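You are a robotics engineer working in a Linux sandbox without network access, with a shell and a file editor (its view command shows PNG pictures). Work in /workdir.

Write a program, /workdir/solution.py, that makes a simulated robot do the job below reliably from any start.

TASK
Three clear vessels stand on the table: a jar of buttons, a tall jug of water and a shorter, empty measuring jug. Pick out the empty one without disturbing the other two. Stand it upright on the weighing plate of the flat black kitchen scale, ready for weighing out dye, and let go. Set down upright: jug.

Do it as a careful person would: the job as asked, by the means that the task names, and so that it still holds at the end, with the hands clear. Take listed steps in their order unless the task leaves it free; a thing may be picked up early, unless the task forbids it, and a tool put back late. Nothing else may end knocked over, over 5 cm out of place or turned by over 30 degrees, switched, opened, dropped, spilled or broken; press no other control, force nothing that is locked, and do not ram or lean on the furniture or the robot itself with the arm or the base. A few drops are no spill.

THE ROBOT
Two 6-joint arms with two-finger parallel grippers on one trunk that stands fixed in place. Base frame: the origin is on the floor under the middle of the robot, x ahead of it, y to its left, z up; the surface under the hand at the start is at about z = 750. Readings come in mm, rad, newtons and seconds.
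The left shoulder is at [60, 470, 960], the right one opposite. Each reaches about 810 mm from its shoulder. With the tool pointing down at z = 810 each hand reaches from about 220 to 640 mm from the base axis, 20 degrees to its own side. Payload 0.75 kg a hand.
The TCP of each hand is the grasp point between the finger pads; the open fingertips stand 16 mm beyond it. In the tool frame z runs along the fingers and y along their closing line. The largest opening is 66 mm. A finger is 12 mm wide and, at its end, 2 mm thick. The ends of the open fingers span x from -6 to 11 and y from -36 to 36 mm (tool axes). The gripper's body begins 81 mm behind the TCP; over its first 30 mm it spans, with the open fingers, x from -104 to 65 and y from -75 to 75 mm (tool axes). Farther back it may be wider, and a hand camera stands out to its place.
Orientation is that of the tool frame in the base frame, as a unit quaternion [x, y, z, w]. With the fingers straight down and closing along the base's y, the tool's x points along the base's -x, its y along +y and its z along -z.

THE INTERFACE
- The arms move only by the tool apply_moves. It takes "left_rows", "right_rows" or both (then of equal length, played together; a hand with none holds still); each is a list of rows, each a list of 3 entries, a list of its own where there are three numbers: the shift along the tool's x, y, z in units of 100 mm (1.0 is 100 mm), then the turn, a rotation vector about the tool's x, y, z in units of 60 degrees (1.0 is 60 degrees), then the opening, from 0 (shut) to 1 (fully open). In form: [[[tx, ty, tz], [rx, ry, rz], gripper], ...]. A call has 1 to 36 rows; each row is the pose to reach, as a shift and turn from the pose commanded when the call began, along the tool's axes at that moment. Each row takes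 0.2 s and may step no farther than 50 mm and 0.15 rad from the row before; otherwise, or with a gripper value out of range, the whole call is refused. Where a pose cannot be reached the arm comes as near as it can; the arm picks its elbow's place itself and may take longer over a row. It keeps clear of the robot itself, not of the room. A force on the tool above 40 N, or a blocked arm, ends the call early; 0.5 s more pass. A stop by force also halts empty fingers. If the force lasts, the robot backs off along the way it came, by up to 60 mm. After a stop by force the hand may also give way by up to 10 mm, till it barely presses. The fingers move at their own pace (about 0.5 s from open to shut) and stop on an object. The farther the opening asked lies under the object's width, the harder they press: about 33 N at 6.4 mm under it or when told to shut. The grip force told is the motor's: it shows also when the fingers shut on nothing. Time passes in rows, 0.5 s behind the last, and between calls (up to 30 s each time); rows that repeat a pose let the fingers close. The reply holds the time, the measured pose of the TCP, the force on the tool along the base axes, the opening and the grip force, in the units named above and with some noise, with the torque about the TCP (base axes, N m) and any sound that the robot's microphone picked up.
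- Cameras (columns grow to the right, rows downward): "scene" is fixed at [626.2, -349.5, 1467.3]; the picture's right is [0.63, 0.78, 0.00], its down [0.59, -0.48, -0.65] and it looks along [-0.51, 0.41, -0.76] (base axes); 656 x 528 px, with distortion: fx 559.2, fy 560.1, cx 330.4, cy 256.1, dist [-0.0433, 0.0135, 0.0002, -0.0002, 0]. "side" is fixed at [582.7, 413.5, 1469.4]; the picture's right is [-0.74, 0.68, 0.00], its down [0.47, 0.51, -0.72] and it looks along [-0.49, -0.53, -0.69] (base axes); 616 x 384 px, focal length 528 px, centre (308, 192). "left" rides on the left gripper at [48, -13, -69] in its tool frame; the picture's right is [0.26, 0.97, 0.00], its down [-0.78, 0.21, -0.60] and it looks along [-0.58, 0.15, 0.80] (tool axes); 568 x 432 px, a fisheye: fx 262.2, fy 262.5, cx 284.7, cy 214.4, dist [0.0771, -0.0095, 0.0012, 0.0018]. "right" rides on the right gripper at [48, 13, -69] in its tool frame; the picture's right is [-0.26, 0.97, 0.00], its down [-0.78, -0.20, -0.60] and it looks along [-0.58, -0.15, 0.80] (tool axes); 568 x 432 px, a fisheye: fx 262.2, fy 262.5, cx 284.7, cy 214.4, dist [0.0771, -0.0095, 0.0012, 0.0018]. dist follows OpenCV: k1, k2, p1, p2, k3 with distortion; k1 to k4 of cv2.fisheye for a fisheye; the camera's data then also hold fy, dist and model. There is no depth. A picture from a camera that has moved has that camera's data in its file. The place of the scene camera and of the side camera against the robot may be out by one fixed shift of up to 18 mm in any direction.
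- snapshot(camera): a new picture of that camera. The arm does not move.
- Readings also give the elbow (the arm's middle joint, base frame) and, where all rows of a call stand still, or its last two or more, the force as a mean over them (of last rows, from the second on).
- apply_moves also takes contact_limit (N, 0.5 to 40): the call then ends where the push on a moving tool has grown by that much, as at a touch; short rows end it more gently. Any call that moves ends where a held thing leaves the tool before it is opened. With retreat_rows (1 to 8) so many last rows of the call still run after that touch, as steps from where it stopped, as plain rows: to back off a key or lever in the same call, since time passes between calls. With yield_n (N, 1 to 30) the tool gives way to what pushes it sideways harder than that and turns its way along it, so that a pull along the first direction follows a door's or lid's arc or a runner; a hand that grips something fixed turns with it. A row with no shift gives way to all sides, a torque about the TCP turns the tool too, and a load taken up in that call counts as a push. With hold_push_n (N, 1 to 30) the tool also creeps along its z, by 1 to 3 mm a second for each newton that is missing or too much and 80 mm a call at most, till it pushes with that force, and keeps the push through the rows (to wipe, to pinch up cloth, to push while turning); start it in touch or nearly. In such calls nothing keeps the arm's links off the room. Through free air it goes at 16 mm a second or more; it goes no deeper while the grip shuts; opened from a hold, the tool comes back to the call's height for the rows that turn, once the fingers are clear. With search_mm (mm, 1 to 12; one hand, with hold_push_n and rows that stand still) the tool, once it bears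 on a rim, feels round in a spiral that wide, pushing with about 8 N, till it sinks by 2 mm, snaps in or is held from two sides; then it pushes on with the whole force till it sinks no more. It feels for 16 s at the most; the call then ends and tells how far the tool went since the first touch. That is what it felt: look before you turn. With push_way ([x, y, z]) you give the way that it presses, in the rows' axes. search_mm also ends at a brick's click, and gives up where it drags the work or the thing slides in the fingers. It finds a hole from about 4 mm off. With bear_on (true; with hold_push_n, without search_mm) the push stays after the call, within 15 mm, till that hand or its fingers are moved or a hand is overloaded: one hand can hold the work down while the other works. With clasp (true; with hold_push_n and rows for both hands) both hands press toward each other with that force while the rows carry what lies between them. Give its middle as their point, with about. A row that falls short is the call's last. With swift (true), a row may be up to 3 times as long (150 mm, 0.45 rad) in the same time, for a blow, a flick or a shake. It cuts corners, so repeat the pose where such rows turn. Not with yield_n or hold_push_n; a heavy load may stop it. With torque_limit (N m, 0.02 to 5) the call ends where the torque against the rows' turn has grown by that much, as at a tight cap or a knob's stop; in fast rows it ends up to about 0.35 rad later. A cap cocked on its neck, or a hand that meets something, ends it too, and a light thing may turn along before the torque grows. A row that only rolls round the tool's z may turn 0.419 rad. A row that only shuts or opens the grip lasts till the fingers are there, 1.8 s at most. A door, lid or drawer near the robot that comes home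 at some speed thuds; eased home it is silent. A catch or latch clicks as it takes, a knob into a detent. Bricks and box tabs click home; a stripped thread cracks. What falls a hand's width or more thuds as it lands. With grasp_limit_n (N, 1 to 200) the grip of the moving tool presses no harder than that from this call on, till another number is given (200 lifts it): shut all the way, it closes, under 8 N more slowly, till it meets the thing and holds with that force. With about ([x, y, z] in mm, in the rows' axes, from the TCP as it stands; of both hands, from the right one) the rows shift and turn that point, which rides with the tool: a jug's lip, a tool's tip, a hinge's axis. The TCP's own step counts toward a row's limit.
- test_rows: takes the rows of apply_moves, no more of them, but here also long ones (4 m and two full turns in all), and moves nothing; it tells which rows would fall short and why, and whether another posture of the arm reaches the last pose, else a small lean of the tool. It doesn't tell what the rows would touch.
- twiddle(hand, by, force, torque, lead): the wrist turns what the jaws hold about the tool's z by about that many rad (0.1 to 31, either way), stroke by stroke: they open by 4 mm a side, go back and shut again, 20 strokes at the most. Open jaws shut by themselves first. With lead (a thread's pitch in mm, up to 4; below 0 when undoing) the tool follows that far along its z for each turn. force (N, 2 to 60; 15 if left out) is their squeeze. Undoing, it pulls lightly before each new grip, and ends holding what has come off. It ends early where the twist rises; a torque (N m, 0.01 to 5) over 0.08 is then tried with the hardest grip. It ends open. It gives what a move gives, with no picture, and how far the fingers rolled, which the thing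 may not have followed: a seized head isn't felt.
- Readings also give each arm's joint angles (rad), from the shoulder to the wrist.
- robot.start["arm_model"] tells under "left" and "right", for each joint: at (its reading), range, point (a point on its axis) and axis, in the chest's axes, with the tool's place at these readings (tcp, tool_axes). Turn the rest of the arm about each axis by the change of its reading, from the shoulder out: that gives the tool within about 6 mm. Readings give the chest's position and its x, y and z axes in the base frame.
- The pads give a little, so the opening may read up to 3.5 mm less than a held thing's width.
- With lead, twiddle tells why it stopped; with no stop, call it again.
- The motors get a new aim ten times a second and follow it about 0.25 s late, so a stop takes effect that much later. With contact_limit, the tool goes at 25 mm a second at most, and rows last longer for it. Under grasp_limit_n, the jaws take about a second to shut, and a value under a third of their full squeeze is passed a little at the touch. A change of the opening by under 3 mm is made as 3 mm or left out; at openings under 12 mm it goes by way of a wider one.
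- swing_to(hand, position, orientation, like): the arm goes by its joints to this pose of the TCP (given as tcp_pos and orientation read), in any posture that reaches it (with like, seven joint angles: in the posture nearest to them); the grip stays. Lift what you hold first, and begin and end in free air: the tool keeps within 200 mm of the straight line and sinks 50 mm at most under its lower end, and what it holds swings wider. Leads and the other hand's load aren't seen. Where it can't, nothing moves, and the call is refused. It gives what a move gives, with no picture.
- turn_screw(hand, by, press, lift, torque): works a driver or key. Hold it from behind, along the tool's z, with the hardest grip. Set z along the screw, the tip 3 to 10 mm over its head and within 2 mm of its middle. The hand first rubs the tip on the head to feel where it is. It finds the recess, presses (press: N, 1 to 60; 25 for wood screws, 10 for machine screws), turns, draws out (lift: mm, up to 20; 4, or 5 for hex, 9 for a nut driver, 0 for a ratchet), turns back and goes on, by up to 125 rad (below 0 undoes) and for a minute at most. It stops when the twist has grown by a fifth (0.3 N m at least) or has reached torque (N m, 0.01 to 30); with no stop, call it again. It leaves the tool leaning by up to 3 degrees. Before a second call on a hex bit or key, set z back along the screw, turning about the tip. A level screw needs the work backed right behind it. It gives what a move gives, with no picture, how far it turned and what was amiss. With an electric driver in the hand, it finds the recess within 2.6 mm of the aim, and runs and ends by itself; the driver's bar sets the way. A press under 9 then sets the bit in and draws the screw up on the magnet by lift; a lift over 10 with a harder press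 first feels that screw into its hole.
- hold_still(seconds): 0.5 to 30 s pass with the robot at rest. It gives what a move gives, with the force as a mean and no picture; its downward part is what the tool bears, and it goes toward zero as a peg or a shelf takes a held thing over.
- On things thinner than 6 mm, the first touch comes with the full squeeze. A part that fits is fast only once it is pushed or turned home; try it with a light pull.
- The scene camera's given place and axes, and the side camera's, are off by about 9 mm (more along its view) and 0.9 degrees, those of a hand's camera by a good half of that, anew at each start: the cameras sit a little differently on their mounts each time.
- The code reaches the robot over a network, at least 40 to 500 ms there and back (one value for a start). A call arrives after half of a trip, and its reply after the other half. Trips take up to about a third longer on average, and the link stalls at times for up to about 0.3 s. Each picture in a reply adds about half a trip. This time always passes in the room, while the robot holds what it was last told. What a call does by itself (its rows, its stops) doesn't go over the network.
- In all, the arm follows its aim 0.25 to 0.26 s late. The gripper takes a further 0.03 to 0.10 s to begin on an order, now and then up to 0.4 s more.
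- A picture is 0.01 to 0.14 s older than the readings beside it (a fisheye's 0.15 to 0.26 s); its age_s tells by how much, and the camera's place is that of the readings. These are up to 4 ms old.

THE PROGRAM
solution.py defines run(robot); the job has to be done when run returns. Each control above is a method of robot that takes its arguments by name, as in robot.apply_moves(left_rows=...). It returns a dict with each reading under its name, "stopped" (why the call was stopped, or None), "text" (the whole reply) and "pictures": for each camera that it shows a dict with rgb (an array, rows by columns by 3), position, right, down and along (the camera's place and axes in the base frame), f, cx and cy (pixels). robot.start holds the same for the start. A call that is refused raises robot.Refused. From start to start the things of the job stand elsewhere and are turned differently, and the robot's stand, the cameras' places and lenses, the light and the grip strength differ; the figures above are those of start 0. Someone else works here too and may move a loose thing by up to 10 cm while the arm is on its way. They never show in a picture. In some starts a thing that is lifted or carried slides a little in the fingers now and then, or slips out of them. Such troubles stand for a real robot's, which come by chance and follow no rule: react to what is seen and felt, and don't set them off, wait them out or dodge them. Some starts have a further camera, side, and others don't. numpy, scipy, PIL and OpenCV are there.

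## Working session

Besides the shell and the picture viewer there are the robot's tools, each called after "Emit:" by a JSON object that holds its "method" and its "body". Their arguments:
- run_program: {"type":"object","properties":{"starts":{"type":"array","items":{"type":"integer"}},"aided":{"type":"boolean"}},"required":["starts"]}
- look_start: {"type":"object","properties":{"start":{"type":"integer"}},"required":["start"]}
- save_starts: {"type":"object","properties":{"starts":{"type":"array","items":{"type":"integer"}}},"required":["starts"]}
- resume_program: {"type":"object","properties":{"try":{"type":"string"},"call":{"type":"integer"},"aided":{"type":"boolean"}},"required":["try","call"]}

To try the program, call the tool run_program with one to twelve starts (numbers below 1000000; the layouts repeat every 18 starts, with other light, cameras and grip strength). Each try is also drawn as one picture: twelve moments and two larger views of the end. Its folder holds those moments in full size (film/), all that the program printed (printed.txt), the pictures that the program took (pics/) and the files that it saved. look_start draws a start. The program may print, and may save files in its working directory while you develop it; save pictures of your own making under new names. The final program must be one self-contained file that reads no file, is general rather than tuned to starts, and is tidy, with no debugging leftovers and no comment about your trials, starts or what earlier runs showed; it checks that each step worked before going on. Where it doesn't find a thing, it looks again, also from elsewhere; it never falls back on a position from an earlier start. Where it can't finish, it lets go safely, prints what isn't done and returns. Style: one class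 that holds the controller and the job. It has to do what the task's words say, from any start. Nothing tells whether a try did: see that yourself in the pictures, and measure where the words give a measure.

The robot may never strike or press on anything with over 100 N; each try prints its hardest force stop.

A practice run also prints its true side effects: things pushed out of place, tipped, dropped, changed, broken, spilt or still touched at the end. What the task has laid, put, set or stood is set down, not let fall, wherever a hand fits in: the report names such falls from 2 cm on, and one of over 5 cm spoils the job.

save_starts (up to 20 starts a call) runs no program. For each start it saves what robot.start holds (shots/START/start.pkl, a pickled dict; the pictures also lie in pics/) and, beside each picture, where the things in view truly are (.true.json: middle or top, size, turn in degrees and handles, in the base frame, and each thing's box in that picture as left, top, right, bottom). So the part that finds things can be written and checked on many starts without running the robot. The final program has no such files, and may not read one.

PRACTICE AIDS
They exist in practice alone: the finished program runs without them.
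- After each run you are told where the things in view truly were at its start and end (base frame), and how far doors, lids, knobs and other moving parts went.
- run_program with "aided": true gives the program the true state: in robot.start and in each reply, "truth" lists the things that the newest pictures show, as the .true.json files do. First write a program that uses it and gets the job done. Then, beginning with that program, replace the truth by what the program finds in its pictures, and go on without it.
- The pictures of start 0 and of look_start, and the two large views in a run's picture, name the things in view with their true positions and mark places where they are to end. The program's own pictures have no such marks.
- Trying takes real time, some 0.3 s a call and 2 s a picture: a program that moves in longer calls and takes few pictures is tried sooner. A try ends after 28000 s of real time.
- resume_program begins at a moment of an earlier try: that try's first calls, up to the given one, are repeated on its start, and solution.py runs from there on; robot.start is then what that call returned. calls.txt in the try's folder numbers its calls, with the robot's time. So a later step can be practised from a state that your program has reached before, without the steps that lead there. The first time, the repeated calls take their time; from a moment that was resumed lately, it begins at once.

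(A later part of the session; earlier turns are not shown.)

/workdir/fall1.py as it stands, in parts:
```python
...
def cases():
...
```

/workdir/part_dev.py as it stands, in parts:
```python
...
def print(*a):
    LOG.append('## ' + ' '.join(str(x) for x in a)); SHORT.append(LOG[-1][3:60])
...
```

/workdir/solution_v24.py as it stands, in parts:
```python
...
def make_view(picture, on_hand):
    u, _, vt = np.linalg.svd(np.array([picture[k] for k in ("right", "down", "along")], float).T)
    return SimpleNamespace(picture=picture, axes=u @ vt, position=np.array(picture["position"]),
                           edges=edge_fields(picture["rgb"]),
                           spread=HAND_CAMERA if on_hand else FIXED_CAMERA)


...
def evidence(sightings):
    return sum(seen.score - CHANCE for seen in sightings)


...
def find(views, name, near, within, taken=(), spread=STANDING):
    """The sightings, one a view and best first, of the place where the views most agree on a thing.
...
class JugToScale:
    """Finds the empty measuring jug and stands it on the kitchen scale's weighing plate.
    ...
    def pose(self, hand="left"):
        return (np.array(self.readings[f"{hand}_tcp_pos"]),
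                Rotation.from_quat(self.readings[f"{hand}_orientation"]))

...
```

```bash
cd /workdir && cat part_job.py
```

```text
# -------------------------------------------------------------------------------------------------
# The left hand carries the jug by its wall, one finger inside and one outside, halfway between
# handle and spout.  Its fingers point along a heading, tilted forward from straight down.
# -------------------------------------------------------------------------------------------------
SHOULDER = np.array([60.0, 470.0, 960.0])
ARM_LINK = 303.0  # the length of the upper arm and of the forearm
WRIST_BACK = 200.0  # from the TCP to the wrist's middle
EASY_REACH = 555.0  # from shoulder to wrist; farther out the arm sags and feels false forces
EASY_BEND = 13.0  # degrees; with a straighter wrist the arm may stall
GRIP_DEPTH, GRIP_RADIUS, WALL_LEAN = 20.0, 55.5, 4.0
SWING_PER_MM = 3.3  # degrees that the jug swings in the fingers as they close on its curved wall
HOVER = 45.0  # of the jug's foot over the plate, while it is lined up
MARGIN = 30.0  # the gap that a plan tries to keep to everything

# Balls (x, y, z, radius) in the tool's axes that enclose the hand.
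HAND_BODY = [(0, 52, -100, 28), (0, -52, -100, 28), (0, 0, -105, 38), (48, -13, -75, 20),
             (-78, 0, -105, 32), (0, 0, -150, 40), (0, 0, -WRIST_BACK, 48)]
OPEN_HAND, SHUT_HAND = (
    np.array(HAND_BODY + [(0, side * (gap + y), z, radius) for side in (-1, 1)
                          for y, z, radius in ((1, 8, 8), (12, -35, 16), (22, -72, 22))], float)
    for gap in (33, 2))


def tool_turn(heading, tilt, lean=0.0):
    """The tool's orientation(s); lean rolls it about the heading."""
    angles = np.stack(np.broadcast_arrays(heading, lean, 180.0 - tilt), axis=-1)
    return Rotation.from_euler("ZXY", angles, degrees=True)


def pinch_pose(foot, heading, tilt):
    """The TCP and the tool's orientation for pinching the wall of a jug with its foot here."""
    ahead = 3 + 10 * np.tan(np.radians(tilt))
    return (foot + (JUG_HEIGHT - GRIP_DEPTH) * UP + GRIP_RADIUS * bearing(heading - 90)
            + ahead * bearing(heading), tool_turn(heading, tilt, WALL_LEAN))


def drawn_back(position, turn, far):
    """A pose on the line by which open fingers come down to this one; at 1 they clear the rim."""
    back = np.cross(UP, turn.apply([0, 1, 0]))
    return position + np.multiply.outer(far, 54 * UP + 42 * back), turn


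def reach_and_bend(positions, turns):
    """Over these poses, the wrist's greatest distance from the shoulder and its least bend."""
    fingers = turns.apply(UP)
    span = positions - WRIST_BACK * fingers - SHOULDER
    reach = np.linalg.norm(span, axis=1)
    slope = np.arcsin(span[:, 2] / reach) - np.arccos(np.minimum(reach / 2 / ARM_LINK, 1))
    forearm = bearing(azimuth(span.T)) * np.cos(slope)[:, None] + np.outer(np.sin(slope), UP)
    return reach.max(), np.degrees(np.arccos((forearm * fingers).sum(axis=1).max()))


def balls_at(hand, positions, turns):
    """Middles and radii of a hand's balls over one or more poses."""
    middles = hand[:, :3] @ turns.as_matrix().swapaxes(-1, -2) + positions[..., None, :]
    return middles.reshape(-1, 3), np.resize(hand[:, 3], middles.size // 3)


def gap_between(balls, posts):
    """The least distance from balls to upright cylinders given as (x, y, top, radius)."""
    middles, radii = balls
    beside = np.linalg.norm(middles[:, None, :2] - posts[:, :2], axis=2) - posts[:, 3]
    above = middles[:, None, 2] - posts[:, 2]
    outside = np.hypot(np.maximum(beside, 0), np.maximum(above, 0))
    return ((outside + np.minimum(np.maximum(beside, above), 0)).min(axis=1) - radii).min()


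def post(pose, height, radius, out=0.0):
    """An upright cylinder at a thing's axis or that far out toward its handle."""
    return [*(pose[:3] + out * bearing(pose[5]) + height * UP), radius]


def route(start, jar, goal, radius, lift):
    """Places for the jug's foot, low round the side of the jar that is away from the robot.

    The arc is wider where the fingers point at the jar, as a jug that slides swings forward.
    """
    first, last = azimuth(start - jar), azimuth(goal - jar)
    out = bearing(np.linspace(first, last, int(abs(first - last) / 25) + 2)[1:-1])
    arc = jar + (radius + 25 * np.maximum(out[:, 1:2], 0)) * out
    feet = np.vstack([start, arc, goal + HOVER * UP])
    feet[:-1, 2] = TABLE_Z + lift
    return feet


def headings_along(feet, heading, tilt):
    """Headings that turn, step by step, to those that spare the arm's reach the most."""
    aside = np.degrees(np.arctan2(GRIP_RADIUS, WRIST_BACK * np.sin(np.radians(tilt))))
    headings = [heading]
    for foot in feet[1:]:
        best = azimuth(foot - SHOULDER) - aside
        headings.append(np.clip(best, headings[-1] - 22, headings[-1] + 22))
    return np.array(headings)


def plate_of(scale):
    """The pose of the middle of a scale's weighing plate."""
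    return np.r_[placed(scale, np.array([PLATE_OFFSET, 0, SCALE_HEIGHT])), scale[3:]]


def plan_carry(things, shunned):
    """The grasp and the route that best keep clear of the other vessels and within reach.

    Headings near those in shunned count as poor.  Returns None if every way would touch something.
    """
    jug, jar, pitcher = things["jug"], things["jar"], things["pitcher"]
    plate = plate_of(things["scale"])[:3]
    others = np.array([post(jar, JAR_HEIGHT, JAR_RADIUS), post(pitcher, PITCHER_HEIGHT, 63),
                       post(pitcher, PITCHER_HEIGHT, 22, 90)])
    handle = np.array([post(jug, JUG_HEIGHT, 16, 85)])
    best = SimpleNamespace(cost=np.inf, gap=-np.inf)
    for heading, tilt in product(np.arange(-135.0, 31, 5), np.arange(15.0, 51, 5)):
        off_middle = abs(abs(wrap(heading - 90 - jug[5])) - 90)
        if off_middle > 50:
            continue
        pinch = pinch_pose(jug[:3], heading, tilt)
        way_in = drawn_back(*pinch, np.arange(0, 2.3, 0.4))
        gaps = [gap_between(balls_at(OPEN_HAND, *way_in), others),
                gap_between(balls_at(OPEN_HAND, *pinch), handle) + 10]
        fixed = (0.05 * off_middle ** 2 + 30 * max(off_middle - 35, 0) + 0.01 * (heading + 60) ** 2
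                 + 0.02 * tilt ** 2 + sum(400 for h in shunned if abs(h - heading) < 15))
        for radius, lift in product((160, 170, 180), (55, 70, 85)):
            feet = route(jug[:3], jar[:3], plate, radius, lift)
            headings = headings_along(feet, heading, tilt)
            path = np.column_stack([feet, headings])
            path = np.vstack([*np.linspace(path[1:], path[:-1], 3, endpoint=False),
                              [*plate, headings[-1]]])
            poses = pinch_pose(path[:, :3], path[:, 3], tilt)
            grips = path[:, :3] + 85 * bearing(path[:, 3] + jug[5] - heading)
            carried = [gap_between(balls_at(SHUT_HAND, *poses), others),
                       gap_between((path[:, :3], JUG_RADIUS), others) + 10,
                       gap_between((grips, 16), others) + 10]
            reach, bend = reach_and_bend(*poses)
            cost = (fixed + sum(max(MARGIN - gap, 0) ** 2 for gap in gaps + carried)
                    + 0.4 * max(reach - EASY_REACH, 0) ** 2 + 10 * max(EASY_BEND - bend, 0) ** 2
                    + lift + 0.5 * radius)
            if cost < best.cost:
                best = SimpleNamespace(cost=cost, gap=min(gaps + carried), tilt=tilt, feet=feet,
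                                       headings=headings)
    return best if best.gap > 0 else None


class JugToScale:
    """Finds the empty measuring jug and stands it on the kitchen scale's weighing plate.

    A step that does not work out raises RuntimeError, and the job starts over from looking.
    """

    ATTEMPTS = 9
    LOOKS = 6  # at the jug while it hangs over the plate
    TABLE = np.array([385.0, 125.0, TABLE_Z, 0, 0, 0]), (235, 525, 180)  # the part that is searched
    # Places (x, y, z, heading, tilt) to look down from: two for the left hand, one for the right.
    LOOKOUTS = [[(300, 390, 1150, 0, 0), (290, 210, 1150, 0, 0), (290, -100, 1150, 0, 0)],
                [(370, 160, 1130, -20, 0), (340, 440, 1130, 20, 5), (330, -160, 1130, 20, 5)],
                [(240, 330, 1120, 15, 5), (400, 120, 1110, -45, 5), (240, -120, 1120, -15, 5)]]
    # Places (offset from the plate, heading, tilt) from which the right hand watches the plate.
    WATCH_POSTS = [((55, -150, 290), 115, 22), ((110, -125, 320), 135, 15),
                   ((-30, -190, 340), 75, 10)]
    CLOSE_LOOK_WEIGHT = 0.35  # of one look from over the jug, against the survey's several views
    WELL_ON = 18.0  # from the plate's middle; up to here the jug's whole foot is on the plate

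    def __init__(self, robot):
        self.robot = robot
        self.readings = robot.start
        self.fixed_cameras = [c for c in ("scene", "side") if c in robot.start["pictures"]]
        self.opening = {"left": 1.0, "right": 1.0}
        self.empty_width = 0.0
        self.things = {}  # poses by name, as last seen
        self.shunned = []  # headings at which a pinch has failed
        self.missed = []  # where the jug was thought to be, and not seen from close by
        self.grip = None  # the held jug's foot, its handle's direction and its axis, in tool axes
        self.grip_width = 0.0  # the opening that went with that

    # ---- moving ---------------------------------------------------------------------------------

    def pose(self, hand="left"):
        return (np.array(self.readings[f"{hand}_tcp_pos"]),
                Rotation.from_quat(self.readings[f"{hand}_orientation"]))

    def off(self, position, hand="left"):
        return np.linalg.norm(self.pose(hand)[0] - position)

    def move(self, position, turn, hand="left", step=25.0, **limits):
        """Go by what separates the measured pose from this one; False if the move was stopped."""
        here, facing = self.pose(hand)
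        shift, swing = facing.inv().apply(position - here), (facing.inv() * turn).as_rotvec()
        count = int(min(max(np.linalg.norm(shift) / step, np.linalg.norm(swing) / 0.1), 33)) + 1
        rows = [[(part * shift / 100).tolist(), (part * swing * 3 / np.pi).tolist(),
                 self.opening[hand]] for part in [*np.linspace(0, 1, count + 1)[1:], 1.0]]
        self.readings = self.robot.apply_moves(**{f"{hand}_rows": rows}, **limits)
        return not self.readings["stopped"]

    def reach(self, position, turn, hand="left", within=8.0, step=25.0):
        """Move, and make up for what the soft joints leave over; False if it falls short."""
        for _ in range(3):
            self.move(position, turn, hand, step)
            askew = (self.pose(hand)[1].inv() * turn).magnitude()
            if self.off(position, hand) < within and askew < 0.07:
                return True
        return False

        self.opening["left"] = opening
        self.readings = self.robot.apply_moves(left_rows=[[[0, 0, 0], [0, 0, 0], opening]] * 3)

    def holding(self):
        return self.opening["left"] == 0 and self.readings["left_width"] > self.empty_width + 0.8

    def check_hold(self):
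        if not self.holding():
            raise RuntimeError("the jug slipped out of the fingers")

    def note_grip(self, jug):
        here, facing = self.pose()
        handle, _, axis = turn_of(jug).T
        self.grip = facing.inv().apply([jug[:3] - here, handle, axis])
        self.grip_width = self.readings["left_width"]

    def held_jug(self):
        """The held jug's pose by the readings; as it swings forward, the fingers close further."""
        here, facing = self.pose()
        swing = SWING_PER_MM * (self.grip_width - self.readings["left_width"])
        swung = facing * Rotation.from_euler("y", -swing, degrees=True)
        foot, handle, axis = swung.apply(self.grip)
        return np.r_[here + foot, np.degrees([-axis[1], axis[0]]), azimuth(handle)]

    # ---- looking --------------------------------------------------------------------------------

    def view(self, camera):
        picture = self.robot.snapshot(camera=camera)["pictures"][camera]
        return make_view(picture, camera not in self.fixed_cameras)

    def view_from(self, hand, x, y, z, heading, tilt):
        self.reach(np.array([x, y, z], float), tool_turn(heading, tilt), hand, within=25)
        return self.view(hand)

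    def recognise(self, views):
        """The sightings of the scale and of the three vessels, by name."""
        scale = find(views, "scale", *self.TABLE)
        found = {"scale": scale, "jug": []}
        if scale:
            top = np.r_[scale[0].pose[:2], TABLE_Z + SCALE_HEIGHT, 0, 0, 0]
            found["jug"] = max(find(views, "jug", *self.TABLE, taken=[top]),
                               find(views, "jug on black", top, (90, 90, 180)), key=evidence)
        for name in ("jar", "pitcher"):
            taken = [group[0].pose for other, group in found.items() if group and other != "scale"]
            found[name] = find(views, name, *self.TABLE, taken=taken)
        return found

    def survey(self):
        """Find the scale and the three vessels, from further places as long as one is missing."""
        views = []
        for *left, right in self.LOOKOUTS:
            views += [self.view_from("left", *place) for place in left]
            views.append(self.view("right") if self.things else self.view_from("right", *right))
            views += [self.view(camera) for camera in self.fixed_cameras]
            found = self.recognise(views)
            if all(found.values()):
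                self.things = fit_together(found, {})
                return
        raise RuntimeError("not seen standing: " + ", ".join(n for n in found if not found[n]))

    def watch_scale(self, offset, heading, tilt):
        """Set the right hand's camera where it sees the plate from the side."""
        plate = plate_of(self.things["scale"])[:3]
        self.reach(plate + offset, tool_turn(heading, tilt), "right", within=20)

    def jug_under_hand(self, least_score):
        """The jug's pose in the left hand's own reckoning; None unless it stands still close by."""
        jug = self.things["jug"]
        found = candidates(self.view("left"), "jug's rim", jug, (40, 40, 15))
        if not found or found[0].score < least_score:
            return None
        seen = track(self.view("left"), found[0].name, found[0].pose, found[0].fix)
        if seen.score < 0.85 * found[0].score or apart(seen.pose, found[0].pose) > 8:
            return None
        from_camera = self.pose()[0] - seen.view.position
        error = placed(seen.fix, from_camera) - from_camera
        return np.r_[seen.pose[:2] - error[:2], jug[2:]]

    def held_jug_and_plate(self):
        """The poses of the held jug and of the plate, from the same pictures; None if unseen."""
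        views = [self.view(camera) for camera in ("right", *self.fixed_cameras)]
        found = {"scale": find(views, "scale", self.things["scale"], (130, 130, 30)),
                 "jug": find(views, "jug on black", self.held_jug(), (55, 55, 18), spread=HELD)}
        found = {name: [s for s in group if s.score > SURE] for name, group in found.items()}
        if not all(found.values()):
            return None
        poses = fit_together(found, {"jug": HELD})
        return poses["jug"], plate_of(poses["scale"])

    # ---- the job --------------------------------------------------------------------------------

    def approach(self, plan):
        """Come down to just over the jug's rim, checking by the hand's camera that it is there.

        A jug that is not seen as surveyed may have been moved, and is surveyed again.  Each time
        that it turns out to stand where it stood, less is asked of the hand's camera.
        """
        surveyed = self.things["jug"]
        misses = sum(apart(place, surveyed) < 20 for place in self.missed)
        least_score, leeway = (CHANCE, 35) if misses else (SURE, 22)
        for far in (2.2, 1.35):
            pinch = pinch_pose(self.things["jug"][:3], plan.headings[0], plan.tilt)
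            if not self.reach(*drawn_back(*pinch, far), within=12):
                self.shunned.append(plan.headings[0])
                raise RuntimeError("the hand did not get over the rim")
            seen = self.jug_under_hand(least_score)
            if seen is not None and apart(seen, surveyed) < leeway:
                self.things["jug"] = surveyed + self.CLOSE_LOOK_WEIGHT * (seen - surveyed)
            elif misses < 2:
                self.missed.append(surveyed)
                raise RuntimeError("the jug is not seen where it stood")
        plan.feet[0, :2] = self.things["jug"][:2]

    def pinch(self, plan):
        """Slide the open fingers down over the rim and shut them on the wall."""
        jug = self.things["jug"]
        position, turn = pinch_pose(jug[:3], plan.headings[0], plan.tilt)
        self.shunned.append(plan.headings[0])
        for _ in range(2):
            if self.off(position) > 5:
                self.move(position, turn, step=8, contact_limit=15)
        if self.off(position) > 12:
            raise RuntimeError("the fingers did not get down over the rim")
        self.set_grip(0.0)
        if not self.holding():
            raise RuntimeError("the fingers shut on nothing")
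        self.shunned.pop()
        self.note_grip(jug)

    def carry(self, plan):
        """Follow the route; if the arm can't, take the jug back to where it came from."""
        poses = [pinch_pose(*stop, plan.tilt) for stop in zip(plan.feet, plan.headings)]
        for index, pose in enumerate(poses):
            self.reach(*pose, within=14, step=15)
            self.check_hold()
            if self.off(pose[0]) > 30:
                for passed in poses[:index][::-1]:
                    self.reach(*passed, within=14, step=15)
                self.shunned.append(plan.headings[0])
                raise RuntimeError("the arm could not follow the route")

    def centre(self):
        """Hold the jug level over the plate's middle; returns the way left from its foot to there.

        The wrist has play, so small errors are left alone, the more so after a first correction.
        """
        most_off, most_tip, misses = 7, 4.5, 0
        for look in range(1, self.LOOKS + 1):
            seen = self.held_jug_and_plate()
            if seen is None:
                misses += 1
                self.watch_scale(*self.WATCH_POSTS[misses % len(self.WATCH_POSTS)])
                continue
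            jug, plate = seen
            self.note_grip(jug)
            tip = jug[3:5] * (np.hypot(*jug[3:5]) > most_tip)
            if look == self.LOOKS or (apart(jug, plate) < most_off and not tip.any()):
                return plate[:3] - jug[:3]
            here, facing = self.pose()
            level = Rotation.from_rotvec([*-tip, 0], degrees=True)
            self.reach(plate[:3] + HOVER * UP + level.apply(here - jug[:3]), level * facing,
                       within=5, step=10)
            self.check_hold()
            most_off, most_tip = 10, 7
        return (plate_of(self.things["scale"])[2] - self.held_jug()[2]) * UP

    def set_down(self, way):
        """Lower the jug, by about this way, till the hand no longer follows its command down.

        Friction in the joints holds the hand up at first, and may do so again while it is high.
        """
        here, facing = self.pose()
        touch, lag = here + np.clip(way, [-10, -10, -np.inf], 10), -35.0
        while self.holding():
            z = self.pose()[0][2]
            height = z - touch[2]
            if lag > (10 if height < 20 else 30) or height < -40:
                return
            step = np.clip(height / 2.5, 4, 10)
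            self.move(np.r_[touch[:2], z - step], facing, step=6)
            lag = 0.0 if self.pose()[0][2] < z - 1.5 else lag + step

    def withdraw(self):
        """Open the fingers while easing off, then take the hand up and back."""
        self.opening["left"] = 1.0
        here, facing = self.pose()
        self.move(here + 12 * UP, facing, step=4)
        if here[2] < TABLE_Z + PITCHER_HEIGHT + 100:
            self.reach(here + 60 * UP, facing, within=12, step=15)
            self.reach(*drawn_back(here + 60 * UP, facing, 1.2), within=15)

    def jug_is_on_plate(self):
        jug, plate = self.things["jug"], plate_of(self.things["scale"])
        return apart(jug, plate) < self.WELL_ON

    def move_jug(self):
        plan = plan_carry(self.things, self.shunned)
        if plan is None:
            raise RuntimeError("the jug can't be taken without touching another vessel")
        self.watch_scale(*self.WATCH_POSTS[0])
        self.approach(plan)
        self.pinch(plan)
        self.carry(plan)
        self.set_down(self.centre())

    def run(self):
        self.set_grip(0.0)
        self.empty_width = self.readings["left_width"]
        self.set_grip(1.0)
        for attempts_left in range(self.ATTEMPTS, -1, -1):
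            try:
                self.survey()
                if self.jug_is_on_plate():
                    print("Done: the empty jug stands on the weighing plate.")
                    return
                if attempts_left:
                    self.move_jug()
            except (RuntimeError, self.robot.Refused) as setback:
                print(f"Setback: {setback}.")
                if self.holding():
                    self.set_down((TABLE_Z - self.held_jug()[2]) * UP)
            self.withdraw()
        print("Not done: the empty jug is not seen standing on the weighing plate.")


def run(robot):
    JugToScale(robot).run()
```

```bash
cd /workdir && cat off126.py; echo ------; cat fall1.py; echo ------; cat part_dev.py; echo ------; cat part_drop.py; echo -----; cat part_collect.py; echo; cat ed.py; nproc; ls runs; ls shots | head -100
```

```text
import json, sys, numpy as np
from PIL import Image
import solution_v24 as S
np.set_printoptions(suppress=True, precision=1, linewidth=200)
def load(run, name):
    p=f'runs/{run}/pics/{name}'
    d=json.load(open(p+'.json')); d['rgb']=np.array(Image.open(p+'.png').convert('RGB'))
    return S.make_view(d, name.endswith(('left','right')))
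if __name__=='__main__':
  for names in (['005_left','007_left','010_right','011_scene','012_side'],['032_left','034_left','035_right','036_scene','037_side']):
    views=[load('018_start126',n) for n in names]
    J=S.JugToScale.__new__(S.JugToScale)
    f=J.recognise(views)
    for k,g in f.items(): print(k,[(views.index(s.view) if 0 else [id(v) for v in views].index(id(s.view)), round(s.score,2), s.pose.round()) for s in g])
    T=S.fit_together(f,{}); print(T)
    p=S.plan_carry(T,[]); print(p and (p.tilt,p.headings,p.feet,p.gap))
------
import pickle, glob, sys, time, numpy as np
from PIL import Image, ImageDraw
import solution_v24 as S
from solution_v24 import *
np.set_printoptions(suppress=True, precision=1, linewidth=200)
def true_pose(t):
    """foot and tip from the centre, the tilt and the handle point"""
    c=np.array(t['centre']); h=np.array(t['handles'][0]); best=None
    for d in np.arange(0,360,1.0):
        tip=t['tilt']*bearing(d)[:2]
        R=turn_of(np.r_[0,0,0,tip,0]); loc=(h-c)@R
        yaw=azimuth(loc); p=np.r_[0,0,0,tip,yaw]; M=turn_of(p)
        e=abs(loc[2]-HZ)+abs(wrap(azimuth(M[:,0])-t['yaw']))*0.5*np.hypot(*M[:2,0])
        # lowest point on the table
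        foot=c-M@[14.5,0,72.5]; e+=0.3*abs(foot[2]-49.5*np.sin(np.radians(t['tilt']))-750)
        if best is None or e<best[0]: best=(e,np.r_[foot,tip,yaw])
    return best[1]
HZ=7.
def cases():
    out=[]
    for f in sorted(glob.glob('runs/02[1-9]_start*/fallen.pkl')):
        d=pickle.load(open(f,'rb')); d['name']=f.split('/')[1]; out.append(d)
    for s in (217,218,219,220,221):
        P=pickle.load(open(f'runs/020_start{s}/log.pkl','rb')); L=open(f'runs/020_start{s}/log.txt').read().split('\n')
        k=max(i for i,l in enumerate(L) if l.startswith('DROP')); idx=[int(l.split()[1]) for l in L[k:] if l.startswith('   pic')][:5]
        t=[t for i in idx for t in P[i][1]['truth'] if t['name']=='dye jug'][0]
        lost=np.array([float(x) for x in L[k].split('[')[1].split(']')[0].split()])
        out.append(dict(name=f'020_{s}',lost=lost,truth=t,pics=[(P[i][0],P[i][1]['pictures'][P[i][0]]) for i in idx]))
    import json
    pics=[]
    for n in ['032_left','034_left','035_right','036_scene','037_side']:
        p=f'runs/018_start126/pics/{n}'; d=json.load(open(p+'.json')); d['rgb']=np.array(Image.open(p+'.png').convert('RGB')); pics.append((n[4:],d))
    out.append(dict(name='018_126',lost=np.array([249,204,949.]),pics=pics,truth={'centre': [237.0, 206.0, 841.0], 'yaw': 172.0, 'tilt': 24, 'handles': [[167.0, 215.0, 880.0]]}))
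    for d in out: d['pose']=true_pose(d['truth'])
    return out
if __name__=='__main__':
    C=cases(); rows=[]
    for d in C:
        ax=turn_of(d['pose'])[:,2]
        print(d['name'],d['lost'],d['pose'],'mouth',round(azimuth(ax)),'mid-lost',(d['pose'][:3]+72*ax-d['lost'])[:2], 'handle', turn_of(d['pose'])[:,0])
    for d in C[:6]:
        row=Image.new('RGB',(7*280,280))
        for j,(c,p) in enumerate(d['pics']):
            v=make_view(p,c in('left','right')); im=Image.fromarray(p['rgb']); dr=ImageDraw.Draw(im)
            for part in shown_parts(v,SHAPES['jug'],d['pose']):
                for l in part.lines:
                    for q in project(v,placed(d['pose'],l))[::3]: dr.point(tuple(q),fill='blue')
            m=project(v,placed(d['pose'],np.array([0,0,72.])))
            row.paste(im.crop((int(m[0]-105),int(m[1]-105),int(m[0]+105),int(m[1]+105))).resize((280,280)),(j*280,0))
        rows.append(row)
    out=Image.new('RGB',(7*280,280*len(rows)))
    for i,r in enumerate(rows): out.paste(r,(0,280*i))
    out.save('fallen.png')
------


# ======== development logging only ========
import pickle, builtins, sys, time as _time
np.set_printoptions(suppress=True, linewidth=220, precision=1)
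LOG, PICS, TRUTH, SHORT = [], [], {}, []
def print(*a):
    LOG.append('## ' + ' '.join(str(x) for x in a)); SHORT.append(LOG[-1][3:60])
def _stage():
    f = sys._getframe(2); names = []
    while f:
        if f.f_code.co_name not in ('run', 'move_jug', '_w', 'view', 'move', '<listcomp>') and isinstance(f.f_locals.get('self'), JugToScale): names.append(f.f_code.co_name)
        f = f.f_back
    return '.'.join(names[::-1])
_J0 = []
def _jar():
    t = TRUTH.get('button jar')
    if not t: return ''
    c = np.array(t['centre'])
    if not _J0: _J0.append(c)
    return f" JAR{c - _J0[0]}t{t['tilt']}" if np.abs(c - _J0[0]).max() > 0.5 else ''
def _jug():
    t = TRUTH.get('dye jug')
    if not t: return ''
    return f"JUG {np.array(t['centre']) - 14.5 * bearing(t['yaw']) - 72 * UP} y{t['yaw']:.0f} t{t['tilt']}" + _jar()
class _Spy:
    def __init__(s, r): s.r = r; s.start = r.start; s.last = r.start; s.up(r.start)
    def up(s, o):
        for t in o.get('truth', []): TRUTH[t['name']] = t
    def __getattr__(s, n): return getattr(s.r, n)
    def snapshot(s, camera):
        o = s.r.snapshot(camera=camera); s.up(o); PICS.append((camera, o, s.last, _stage())); LOG.append(f'   pic {len(PICS)-1} {camera} {_jug()}'); return o
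    def apply_moves(s, **k):
        h = 'left' if 'left_rows' in k else 'right'; rows = k[h + '_rows']
        p0 = np.array(s.last[h + '_tcp_pos']); R0 = Rotation.from_quat(s.last[h + '_orientation'])
        want = p0 + R0.apply(np.array(rows[-1][0]) * 100); Rw = R0 * Rotation.from_rotvec(np.array(rows[-1][1]) * np.pi / 3)
        o = s.r.apply_moves(**k); s.up(o); s.last = o
        extra = [l for l in o['text'].split('\n') if not l.startswith(('left_', 'right_', 'time', 'chest', 'left joints', 'right joints'))]
        er = (Rotation.from_quat(o[h + '_orientation']) * Rw.inv()).as_rotvec(degrees=True)
        LOG.append(f"{o['time']:.1f} {h[0]} {_stage()} n{len(rows)} {want.round()} e{np.array(o[h+'_tcp_pos'])-want} r{er} F{np.round(o[h+'_wrist_force'])} w{o[h+'_width']} g{o[h+'_grasp_force']} q{np.round(o[h+'_joint angles'],1)[[1,3,4,5,6]]} {_jug()} {o['stopped'] or ' '.join(extra)}")
        return o
def _watch(name, show, owner=None):
    f = getattr(owner, name) if owner else globals()[name]
    def _w(*a, **k):
        t = _time.process_time(); r = f(*a, **k); LOG.append(f'   {name} [{_time.process_time()-t:.1f}s] {show(r, a)}'); return r
    setattr(owner, name, _w) if owner else globals().__setitem__(name, _w)
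_watch('find', lambda r, a: a[1] + ' ' + ' | '.join(f'v{[id(v) for v in a[0]].index(id(s.view))} {s.score:.2f} {s.pose[[0,1,5]].round()}' for s in r))
_watch('fit_together', lambda r, a: ' '.join(f'{k} {v}' for k, v in r.items()))
_watch('plan_carry', lambda r, a: r and f'tilt {r.tilt} h {r.headings.round()} gap {r.gap:.0f} reach 0 bend 0 lift {r.feet[0,2]-750} rad {apart(r.feet[len(r.feet)//2], a[0]["jar"]):.0f} cost {r.cost:.0f}')
_watch('jug_under_hand', lambda r, a: r, JugToScale)
_watch('held_jug_and_plate', lambda r, a: r and f'off {(r[0]-r[1])[:3]} tip {r[0][3:5]}', JugToScale)
def run(robot):
    try: JugToScale(_Spy(robot)).run()
    finally:
        LOG.append('TRUE ' + _jug() + ' pan ' + str(TRUTH.get('kitchen scale pan', {}).get('top')))
        pickle.dump(PICS, open('log.pkl', 'wb')); open('log.txt', 'w').write('\n'.join(LOG) + '\n'); builtins.print(' / '.join(SHORT))
------

# ======== practice harness: let the jug slide out at random moments of the carry ========
import random as _random, os as _os
_rng = _random.Random(_os.urandom(8))
_DROPS = [3]
_apply = _Spy.apply_moves
_armed = [None]
def _dropping(s, **k):
    f = sys._getframe(1); names = []
    while f: names.append(f.f_code.co_name); f = f.f_back
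    if 'pinch' in names: _armed[0] = _rng.choice([2, 2, 2, 3, 3, 4, 5, 6, 7]) if _DROPS[0] else None
    if 'carry' in names and _armed[0]:
        _armed[0] -= 1
        if _armed[0] == 0:
            _DROPS[0] -= 1
            k['left_rows'] = k['left_rows'] + [k['left_rows'][-1]] * 6
            o = _apply(s, grasp_limit_n=1, **k); how = 'weak'
            if o['left_width'] > 0.8:
                o = _apply(s, left_rows=[[[0, 0, 0], [0, 0, 0], 0.25]] * 4); how = 'open'
            o = _apply(s, left_rows=[[[0, 0, 0], [0, 0, 0], 0]] * 8, grasp_limit_n=200)
            for c in ('scene', 'right'): s.up(s.r.snapshot(camera=c))
            SHORT.append(f"DROP {how} at {np.round(o['left_tcp_pos'])} {_jug()}"); LOG.append(SHORT[-1])
            _armed[0] = None
            return o
    return _apply(s, **k)
_Spy.apply_moves = _dropping
-----

# ======== practice harness: drop the jug till it lands askew, then take pictures ========
import random as _random, os as _os
_rng = _random.Random(_os.urandom(8))
def lookouts_over(place):
    short = np.clip(apart(place, SHOULDER) - 330, 0, 250)
    return [(*(place - short * bearing(heading))[:2], 1110, heading, short / 8)
            for heading in azimuth(place - SHOULDER) + np.array([-25, 25])]
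def _true(name, back):
    t = TRUTH[name]; return np.r_[(np.array(t['centre']) - back * bearing(t['yaw']))[:2], 750, 0, 0, t['yaw']]
def run(robot):
    spy = _Spy(robot); J = JugToScale(spy); out = []
    try:
        J.set_grip(0.0); J.empty_width = J.readings['left_width']; J.set_grip(1.0); J.survey()
        for n in range(5):
            J.things['jug'] = _true('dye jug', 14.5)
            plan = plan_carry(J.things, [])
            if plan is None: out.append('noplan'); break
            J.watch_scale(*J.WATCH_POSTS[0])
            for far in (2.2, 1.35):
                J.view('scene'); J.view('right'); J.view('left'); J.things['jug'] = _true('dye jug', 14.5)
                J.reach(*drawn_back(*pinch_pose(J.things['jug'][:3], plan.headings[0], plan.tilt), far), within=12)
            try: J.pinch(plan)
            except RuntimeError as e: out.append(str(e)); J.withdraw(); continue
            poses = [pinch_pose(*stop, plan.tilt) for stop in zip(plan.feet, plan.headings)]
            k = min(_rng.choice([0, 0, 0, 1, 1, 2]), len(poses) - 1)
            for pose in poses[:k]: J.reach(*pose, within=14, step=15)
            if k == 0: J.move(*poses[0], step=15)
            J.move(*poses[k], step=15, grasp_limit_n=1)
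            J.readings = spy.apply_moves(left_rows=[[[0, 0, 0], [0, 0, 0], 0]] * 8); how = 'weak'
            if J.holding(): J.readings = spy.apply_moves(left_rows=[[[0, 0, 0], [0, 0, 0], 0.25]] * 4); how = 'open'
            J.readings = spy.apply_moves(left_rows=[[[0, 0, 0], [0, 0, 0], 0]] * 4, grasp_limit_n=200)
            lost = J.pose()[0]
            J.withdraw()
            for c in ('scene', 'right', 'left'): J.view(c)
            out.append(f"{how} k{k} lift {plan.feet[0, 2] - 750:.0f} at {lost.round()} -> {TRUTH['dye jug']['centre']} t{TRUTH['dye jug']['tilt']}")
            if TRUTH['dye jug']['tilt'] > 5:
                LOG.append('DROP'); first = len(PICS)
                for place in J.LOOKOUTS[0][:2]: J.view_from('left', *place)
                for c in ('right', *J.fixed_cameras): J.view(c)
                for place in lookouts_over(lost): J.view_from('left', *place)
                pickle.dump(dict(lost=lost, pics=[(c, o['pictures'][c]) for c, o, *_ in PICS[first:]], truth=TRUTH['dye jug'], things=J.things), open('fallen.pkl', 'wb'))
                break
    finally:
        open('log.txt', 'w').write('\n'.join(LOG) + '\n'); builtins.print(' / '.join(out))

class F:
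    def __init__(s,n): s.n=n; s.s=open(n).read()
    def rep(s,a,b):
        assert s.s.count(a)==1,(a,s.s.count(a)); s.s=s.s.replace(a,b); s.save()
    def between(s,a,b,new):
        i=s.s.index(a); j=s.s.index(b,i) if b else len(s.s); s.s=s.s[:i]+new+s.s[j:]; s.save()
    def save(s): open(s.n,'w').write(s.s)
2
002_start0
003_start1
003_start7
004_start10
004_start11
004_start12
004_start2
004_start3
004_start4
004_start5
004_start6
004_start8
004_start9
005_start0
005_start15
005_start3
006_start13
006_start14
006_start15
006_start16
007_start18
007_start21
007_start22
007_start33
008_start19
008_start20
008_start21
008_start23
008_start24
008_start25
009_start20
010_start26
010_start27
010_start28
010_start29
010_start30
010_start31
010_start32
010_start34
010_start35
010_start39
011_start36
011_start37
011_start40
011_start47
011_start51
011_start55
011_start57
011_start75
012_start100
012_start101
012_start102
012_start103
012_start104
012_start105
012_start106
012_start107
012_start108
012_start109
012_start110
012_start111
013_start102
013_start110
014_start110
015_start110
015_start200
015_start201
015_start202
015_start203
015_start204
015_start205
015_start57
016_start102
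016_start110
016_start206
016_start207
016_start208
016_start209
016_start210
016_start211
017_start112
017_start113
017_start114
017_start115
017_start116
017_start117
017_start118
017_start119
017_start120
017_start121
017_start122
017_start123
018_start124
018_start125
018_start126
018_start127
018_start128
018_start129
018_start130
018_start131
018_start132
018_start133
018_start134
018_start135
019_start126
020_start216
020_start217
020_start218
020_start219
020_start220
020_start221
021_start222
021_start224
021_start225
021_start226
021_start229
021_start230
021_start231
021_start232
021_start233
021_start234
0
1
10
11
12
13
14
15
16
17
2
3
4
5
6
7
8
9
```

```bash
cd /workdir && cat > comp1.py <<'EOF'
import sys, glob, json, os, pickle, time, numpy as np
from PIL import Image
import solution_v24 as S
from solution_v24 import *
from fall1 import cases
np.set_printoptions(suppress=True, precision=0, linewidth=220)
def desc(g): return f"{evidence(g):.2f}/{len(g)} {g[0].pose[:2].round()}" if g else '-'
def go(name, views):
    T=JugToScale.TABLE
    r={n:find(views,n,*T) for n in ('jug','jar','pitcher')}
    print(name, ' | '.join(f'{n} {desc(g)}' for n,g in r.items()), flush=True)
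part=int(sys.argv[1])
jobs=[]
for d in cases():
    n=5 if any(c=='side' for c,_ in d['pics']) else 4
    jobs.append((d['name']+f" true {d['pose'][:2].round()} t{np.hypot(*d['pose'][3:5]):.0f}", lambda d=d,n=n:[make_view(p,c in('left','right')) for c,p in d['pics'][:n]]))
def load(p):
    d=json.load(open(p[:-4]+'.json')); d['rgb']=np.array(Image.open(p).convert('RGB'))
    return make_view(d, p[:-4].endswith(('left','right')))
for r in sorted(glob.glob('runs/01[78]_start*')):
    P=[p for p in sorted(glob.glob(r+'/pics/*.png')) if not os.path.basename(p).startswith('000')]
    P=P[:5] if P[4].endswith('side.png') else P[:4]
    jobs.append((r[5:], lambda P=P:[load(p) for p in P]))
for n,f in jobs[part::2]: go(n,f())
EOF
ls runs/018_start126/pics | head -20; (OMP_NUM_THREADS=1 python comp1.py 0 > o1.txt &  OMP_NUM_THREADS=1 python comp1.py 1 > o2.txt; wait); cat o1.txt o2.txt
```

```text
000_left.json
000_left.png
000_right.json
000_right.png
000_scene.json
000_scene.png
000_side.json
000_side.png
005_left.json
005_left.png
007_left.json
007_left.png
010_right.json
010_right.png
011_scene.json
011_scene.png
012_side.json
012_side.png
017_left.json
017_left.png
021_start222 true [403. 171.] t86 jug 0.15/1 [312.  64.] | jar 1.62/4 [328.  37.] | pitcher 1.20/4 [332. 424.]
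021_start229 true [281. 209.] t37 jug 0.15/2 [331.  43.] | jar 1.86/5 [331.  44.] | pitcher 0.56/2 [349. 418.]
021_start232 true [229. 218.] t86 jug 0.17/2 [411.  65.] | jar 1.30/3 [388.  35.] | pitcher 0.25/1 [358.   4.]
020_217 true [443. -91.] t14 jug 0.08/1 [325.  -6.] | jar 1.49/3 [349.  -5.] | pitcher 0.63/3 [334. 362.]
020_219 true [425. 108.] t16 jug 0.18/1 [326. 342.] | jar 1.23/3 [335. -15.] | pitcher 0.76/3 [335. 364.]
020_221 true [520. 115.] t86 jug 0.13/1 [381. 105.] | jar 1.59/4 [374.  90.] | pitcher 0.68/3 [367. 489.]
017_start112 jug 1.10/4 [324. 238.] | jar 1.50/3 [340.  40.] | pitcher 0.85/3 [345. 416.]
017_start114 jug 0.87/4 [331. 243.] | jar 2.12/5 [369.  50.] | pitcher 0.75/3 [328. 421.]
017_start116 jug 1.32/5 [290. 206.] | jar 0.70/2 [394.  39.] | pitcher 0.60/3 [383. 405.]
017_start118 jug 1.05/5 [274. 258.] | jar 1.54/4 [394.  87.] | pitcher 0.84/4 [392. 488.]
017_start120 jug 0.63/3 [252. 286.] | jar 1.97/5 [323.  84.] | pitcher 0.38/2 [350. 471.]
017_start122 jug 0.75/3 [326. 296.] | jar 1.03/4 [397.  91.] | pitcher 0.32/2 [383. 462.]
018_start124 jug 0.94/4 [253. 259.] | jar 1.70/5 [395.  34.] | pitcher 0.67/3 [392. 422.]
018_start126 jug 1.10/5 [298. 170.] | jar 2.26/5 [338.  39.] | pitcher 0.91/3 [347. 425.]
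018_start128 jug 1.08/4 [271. 191.] | jar 1.55/4 [356.  40.] | pitcher 0.55/2 [337. 420.]
018_start130 jug 0.69/3 [327. 241.] | jar 1.76/4 [338.  44.] | pitcher 0.89/3 [338. 417.]
018_start132 jug 0.82/4 [337. 232.] | jar 2.06/5 [346.  42.] | pitcher 0.59/2 [346. 438.]
018_start134 jug 0.77/3 [291. 206.] | jar 1.50/5 [397.  51.] | pitcher 0.30/2 [413. 422.]
021_start226 true [431. 257.] t86 jug 0.14/2 [421.  70.] | jar 1.59/4 [394. 100.] | pitcher 0.70/3 [394. 492.]
021_start230 true [428. 271.] t86 jug 0.12/1 [323. 101.] | jar 1.58/4 [386.  93.] | pitcher 0.50/4 [418. 465.]
021_start233 true [352. 205.] t86 jug 0.24/1 [334. 402.] | jar 1.61/3 [339.  27.] | pitcher 0.47/2 [340. 429.]
020_218 true [502. -92.] t86 jug 0.23/1 [346. 409.] | jar 1.92/4 [345.  34.] | pitcher 0.58/2 [343. 429.]
020_220 true [506.  87.] t86 jug 0.23/1 [337. 403.] | jar 2.00/5 [352.  39.] | pitcher 0.91/3 [337. 423.]
018_126 true [221. 210.] t24 jug 0.23/1 [342. 402.] | jar 1.98/4 [328.  46.] | pitcher 1.12/4 [348. 426.]
017_start113 jug 0.78/3 [343. 264.] | jar 1.10/4 [391.  93.] | pitcher 0.57/3 [425. 498.]
017_start115 jug 0.90/4 [258. 228.] | jar 1.78/4 [323.  94.] | pitcher 0.58/3 [353. 494.]
017_start117 jug 1.26/4 [281. 186.] | jar 1.90/5 [329.  27.] | pitcher 0.55/2 [344. 422.]
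017_start119 jug 0.60/3 [321. 281.] | jar 2.02/5 [358.  97.] | pitcher 0.33/3 [369. 115.]
017_start121 jug 0.88/4 [253. 239.] | jar 1.84/5 [354.  53.] | pitcher 0.75/3 [334. 425.]
017_start123 jug 0.60/3 [383. 199.] | jar 1.43/4 [392.  35.] | pitcher 0.39/2 [393. 422.]
018_start125 jug 0.70/3 [280. 237.] | jar 1.43/4 [334.  33.] | pitcher 0.57/2 [346. 420.]
018_start127 jug 1.18/5 [283. 182.] | jar 1.74/4 [330. -27.] | pitcher 0.82/4 [340. 363.]
018_start129 jug 0.84/4 [257. 141.] | jar 1.81/5 [344. -23.] | pitcher 0.49/2 [345. 364.]
018_start131 jug 0.64/3 [355. 271.] | jar 1.26/3 [403.  96.] | pitcher 0.60/3 [377. 466.]
018_start133 jug 1.07/4 [264. 245.] | jar 2.00/5 [346. 106.] | pitcher 0.17/1 [357. 124.]
018_start135 jug 1.20/4 [288. 183.] | jar 1.70/4 [334.  31.] | pitcher 0.52/2 [373. 429.]
```

```bash
cd /workdir && cat > evid.py <<'EOF'
import glob,re,collections
out=collections.defaultdict(list)
for f in sorted(glob.glob('runs/01[3-9]*/log.txt')+glob.glob('runs/02*/log.txt')+glob.glob('runs/012*/log.txt')):
    L=open(f).read().split('\n'); last=''
    for i,l in enumerate(L):
        if l.startswith('   pic'): last=l
        m=re.match(r'   find \[.*?\] (jug on black|jug|jar|pitcher|scale) (.*)',l)
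        if m and m.group(1)=='jug':
            sc=[float(x) for x in re.findall(r'v\d+ (\d\.\d+)',m.group(2))]
            m2=re.match(r'   find \[.*?\] jug on black (.*)',L[i+1])
            sb=[float(x) for x in re.findall(r'v\d+ (\d\.\d+)',m2.group(1))] if m2 else []
            e=lambda s:round(sum(x-.38 for x in s),2)
            if max(e(sc),e(sb))<0.6: print(f[5:-8],e(sc),len(sc),m.group(2)[:28],'| black',e(sb),len(sb),(m2.group(1)[:28] if m2 else ''),last[last.find('JUG'):][:50])
            out['n'].append(1)
print(len(out['n']))
EOF
python evid.py
```

```text
014_start110 0 0  | black 0.19 2 v2 0.53 [ 367. -137.   67.]  JUG [ 347.8 -133.9  768. ] y73 t0
015_start110 0.15 1 v0 0.53 [337. 400.  -1.] | black 0.54 3 v4 0.73 [ 323. -143.  -65.]  JUG [ 339.2 -140.2  768. ] y-62 t0
015_start201 0.15 1 v0 0.53 [338. 364.  84.] | black 0.54 3 v3 0.66 [ 331. -200. -101.]  JUG [ 341.5 -191.6  768. ] y-96 t0
015_start57 0.55 3 v1 0.70 [249. 150.  24.] | v | black 0 0  JUG [253.5 157.8 750. ] y21 t0
015_start57 0.53 3 v1 0.62 [250. 130.  18.] | v | black 0 0  JUG [263.1 126.  750. ] y16 t0
020_start216 0.27 1 v4 0.65 [494. -23. -76.] | black 0 0  JUG [503.7 -26.7 750. ] y-113 t0
020_start216 0.26 1 v4 0.64 [495. -21. -74.] | black 0 0  JUG [503.7 -26.7 750. ] y-113 t0
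020_start216 0.27 4 v4 0.53 [334.  50.  99.] | v | black 0.42 2 v4 0.66 [ 337. -147.  -97.]  JUG [ 336.5 -148.   768. ] y-176 t0
020_start217 0.2 2 v4 0.49 [451.  12. -71.] | v | black 0 0  JUG [451.   34.6 750. ] y-70 t0
020_start217 0.08 1 v2 0.46 [325.  -6. 108.] | black 0 0  JUG [457.9 -81.9 758. ] y-25 t14
020_start217 0.08 1 v2 0.46 [325.  -6. 108.] | black 0 0  JUG [457.9 -81.9 758. ] y-25 t14
020_start217 0.17 3 v11 0.47 [340. -30. -89.] |  | black 0 0  JUG [457.9 -81.9 758. ] y-25 t14
020_start217 0 0  | black 0 0  JUG [457.9 -81.9 758. ] y-25 t14
020_start217 0.15 2 v8 0.46 [ 275.  -38. -122.]  | black 0 0  JUG [457.9 -81.9 758. ] y-25 t14
020_start217 0.15 1 v0 0.53 [334. 342.  96.] | black 0 0  JUG [457.9 -81.9 758. ] y-25 t14
020_start217 0.08 1 v2 0.46 [329.  -3. -33.] | black 0 0  JUG [457.9 -81.9 758. ] y-25 t14
020_start217 0.08 1 v2 0.46 [329.  -3. -33.] | black 0 0  JUG [457.9 -81.9 758. ] y-25 t14
020_start217 0.14 1 v0 0.52 [334. 343.  96.] | black 0 0  JUG [457.9 -81.9 758. ] y-25 t14
020_start217 0.09 1 v7 0.47 [350.  -2.  91.] | black 0 0  JUG [457.9 -81.9 758. ] y-25 t14
020_start217 0.17 2 v7 0.47 [350.  -2.  91.] | v | black 0 0  JUG [457.9 -81.9 758. ] y-25 t14
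020_start217 0.08 1 v2 0.46 [325.  -6. 113.] | black 0 0  JUG [457.9 -81.9 758. ] y-25 t14
020_start217 0.08 1 v2 0.46 [325.  -6. 113.] | black 0 0  JUG [457.9 -81.9 758. ] y-25 t14
020_start217 0.16 2 v12 0.46 [351.  -1.  91.] |  | black 0 0  JUG [457.9 -81.9 758. ] y-25 t14
020_start218 0.39 2 v4 0.60 [574.  36.  77.] | v | black 0 0  JUG [584.2  54.  750. ] y75 t0
020_start218 0.38 2 v4 0.58 [574.  36.  77.] | v | black 0 0  JUG [584.2  54.  750. ] y75 t0
020_start218 0.23 1 v0 0.61 [346. 409.  19.] | black 0 0  JUG [574.  -81.4 748. ] y98 t86
020_start218 0.4 2 v0 0.61 [346. 409.  19.] | v | black 0 0  JUG [574.  -81.4 748. ] y98 t86
020_start218 0.13 2 v7 0.45 [351.  50. 117.] | v | black 0 0  JUG [574.  -81.4 748. ] y98 t86
020_start218 0.22 1 v0 0.60 [347. 408.  15.] | black 0 0  JUG [574.  -81.4 748. ] y98 t86
020_start218 0.4 2 v0 0.60 [347. 408.  15.] | v | black 0 0  JUG [574.  -81.4 748. ] y98 t86
020_start218 0.4 2 v0 0.60 [347. 408.  15.] | v | black 0 0  JUG [574.  -81.4 748. ] y98 t86
020_start218 0.26 1 v0 0.64 [341. 407.   2.] | black 0 0  JUG [574.  -81.4 748. ] y98 t86
020_start218 0.42 2 v0 0.64 [341. 407.   2.] | v | black 0 0  JUG [574.  -81.4 748. ] y98 t86
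020_start218 0.42 2 v0 0.64 [341. 407.   2.] | v | black 0 0  JUG [574.  -81.4 748. ] y98 t86
020_start218 0.26 1 v0 0.64 [341. 408.   1.] | black 0 0  JUG [574.  -81.4 748. ] y98 t86
020_start218 0.39 2 v0 0.64 [341. 408.   1.] | v | black 0 0  JUG [574.  -81.4 748. ] y98 t86
020_start218 0.39 2 v0 0.64 [341. 408.   1.] | v | black 0 0  JUG [574.  -81.4 748. ] y98 t86
020_start219 0.18 1 v0 0.56 [326. 342. 113.] | black 0 0  JUG [415.6  90.5 761. ] y-31 t16
020_start219 0.18 1 v0 0.56 [326. 342. 113.] | black 0 0  JUG [415.6  90.5 761. ] y-31 t16
020_start219 0.18 1 v0 0.56 [326. 342. 113.] | black 0 0  JUG [415.6  90.5 761. ] y-31 t16
020_start219 0.25 2 v0 0.57 [329. 336.  13.] | v | black 0 0  JUG [415.6  90.5 761. ] y-31 t16
020_start219 0.25 2 v0 0.57 [329. 336.  13.] | v | black 0 0  JUG [415.6  90.5 761. ] y-31 t16
020_start219 0.27 3 v0 0.57 [329. 336.  13.] | v | black 0 0  JUG [415.6  90.5 761. ] y-31 t16
020_start219 0.23 2 v0 0.56 [329. 336.  13.] | v | black 0 0  JUG [415.6  90.5 761. ] y-31 t16
020_start219 0.3 3 v0 0.56 [329. 336.  13.] | v | black 0 0  JUG [415.6  90.5 761. ] y-31 t16
020_start219 0.3 4 v0 0.56 [329. 336.  13.] | v | black 0 0  JUG [415.6  90.5 761. ] y-31 t16
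020_start219 0.27 2 v0 0.58 [331. 336.  13.] | v | black 0 0  JUG [415.6  90.5 761. ] y-31 t16
020_start219 0.31 3 v0 0.58 [331. 336.  13.] | v | black 0 0  JUG [415.6  90.5 761. ] y-31 t16
020_start219 0.31 3 v0 0.58 [331. 336.  13.] | v | black 0 0  JUG [415.6  90.5 761. ] y-31 t16
020_start219 0.27 2 v0 0.57 [330. 336.  13.] | v | black 0 0  JUG [415.6  90.5 761. ] y-31 t16
020_start219 0.34 3 v0 0.57 [330. 336.  13.] | v | black 0 0  JUG [415.6  90.5 761. ] y-31 t16
020_start219 0.36 4 v0 0.57 [330. 336.  13.] | v | black 0 0  JUG [415.6  90.5 761. ] y-31 t16
020_start219 0.26 2 v0 0.57 [331. 337.  13.] | v | black 0 0  JUG [415.6  90.5 761. ] y-31 t16
020_start219 0.33 3 v0 0.57 [331. 337.  13.] | v | black 0 0  JUG [415.6  90.5 761. ] y-31 t16
020_start219 0.33 3 v0 0.57 [331. 337.  13.] | v | black 0 0  JUG [415.6  90.5 761. ] y-31 t16
020_start220 0.23 1 v0 0.61 [337. 403.  -7.] | black 0 0  JUG [539.7  23.  729. ] y-151 t86
020_start220 0.23 1 v0 0.61 [337. 403.  -7.] | black 0 0  JUG [539.7  23.  729. ] y-151 t86
020_start220 0.39 6 v8 0.46 [438. -24. -36.] | v | black 0 0  JUG [539.7  23.  729. ] y-151 t86
020_start220 0.22 1 v0 0.60 [342. 403.  -6.] | black 0 0  JUG [539.7  23.  729. ] y-151 t86
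020_start220 0.22 1 v0 0.60 [342. 403.  -6.] | black 0 0  JUG [539.7  23.  729. ] y-151 t86
020_start220 0.22 1 v0 0.60 [342. 403.  -6.] | black 0 0  JUG [539.7  23.  729. ] y-151 t86
020_start220 0.23 1 v0 0.61 [336. 403.  -7.] | black 0 0  JUG [539.7  23.  729. ] y-151 t86
020_start220 0.23 1 v0 0.61 [336. 403.  -7.] | black 0 0  JUG [539.7  23.  729. ] y-151 t86
020_start220 0.35 6 v4 0.45 [427.  67. -54.] | v | black 0 0  JUG [539.7  23.  729. ] y-151 t86
020_start220 0.24 1 v0 0.62 [341. 402.  -7.] | black 0 0  JUG [539.7  23.  729. ] y-151 t86
020_start221 0.13 1 v4 0.51 [381. 105. 103.] | black 0 0  JUG [522.5  42.7 726. ] y1 t86
020_start221 0.17 2 v5 0.53 [401. 102. -45.] | v | black 0 0  JUG [522.5  42.7 726. ] y1 t86
020_start221 0.5 5 v11 0.54 [412.  81. -55.] |  | black 0 0  JUG [522.5  42.7 726. ] y1 t86
020_start221 0.13 1 v4 0.51 [382. 106. 103.] | black 0 0  JUG [522.5  42.7 726. ] y1 t86
020_start221 0.34 3 v4 0.51 [382. 106. 103.] | v | black 0 0  JUG [522.5  42.7 726. ] y1 t86
020_start221 0.58 5 v11 0.55 [ 409.   87. -278.] | black 0 0  JUG [522.5  42.7 726. ] y1 t86
020_start221 0.2 2 v4 0.51 [380. 106. 102.] | v | black 0 0  JUG [522.5  42.7 726. ] y1 t86
020_start221 0.22 2 v5 0.51 [400. 104. -44.] | v | black 0 0  JUG [522.5  42.7 726. ] y1 t86
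020_start221 0.17 1 v11 0.55 [ 413.   90. -146.] | black 0 0  JUG [522.5  42.7 726. ] y1 t86
020_start221 0.12 1 v4 0.50 [381. 107. 102.] | black 0 0  JUG [522.5  42.7 726. ] y1 t86
020_start221 0.24 2 v5 0.54 [398.  99. -49.] | v | black 0 0  JUG [522.5  42.7 726. ] y1 t86
020_start221 0.32 3 v5 0.54 [398.  99. -49.] | v | black 0 0  JUG [522.5  42.7 726. ] y1 t86
020_start221 0.13 1 v4 0.51 [379. 106. 103.] | black 0 0  JUG [522.5  42.7 726. ] y1 t86
020_start221 0.32 3 v4 0.51 [379. 106. 103.] | v | black 0 0  JUG [522.5  42.7 726. ] y1 t86
020_start221 0.19 2 v11 0.54 [ 412.   89. -146.] | black 0 0  JUG [522.5  42.7 726. ] y1 t86
021_start229 0.55 2 v1 0.79 [258. 248. -22.] | v | black 0 0  JUG [260.4 250.  750. ] y-20 t0
138
```

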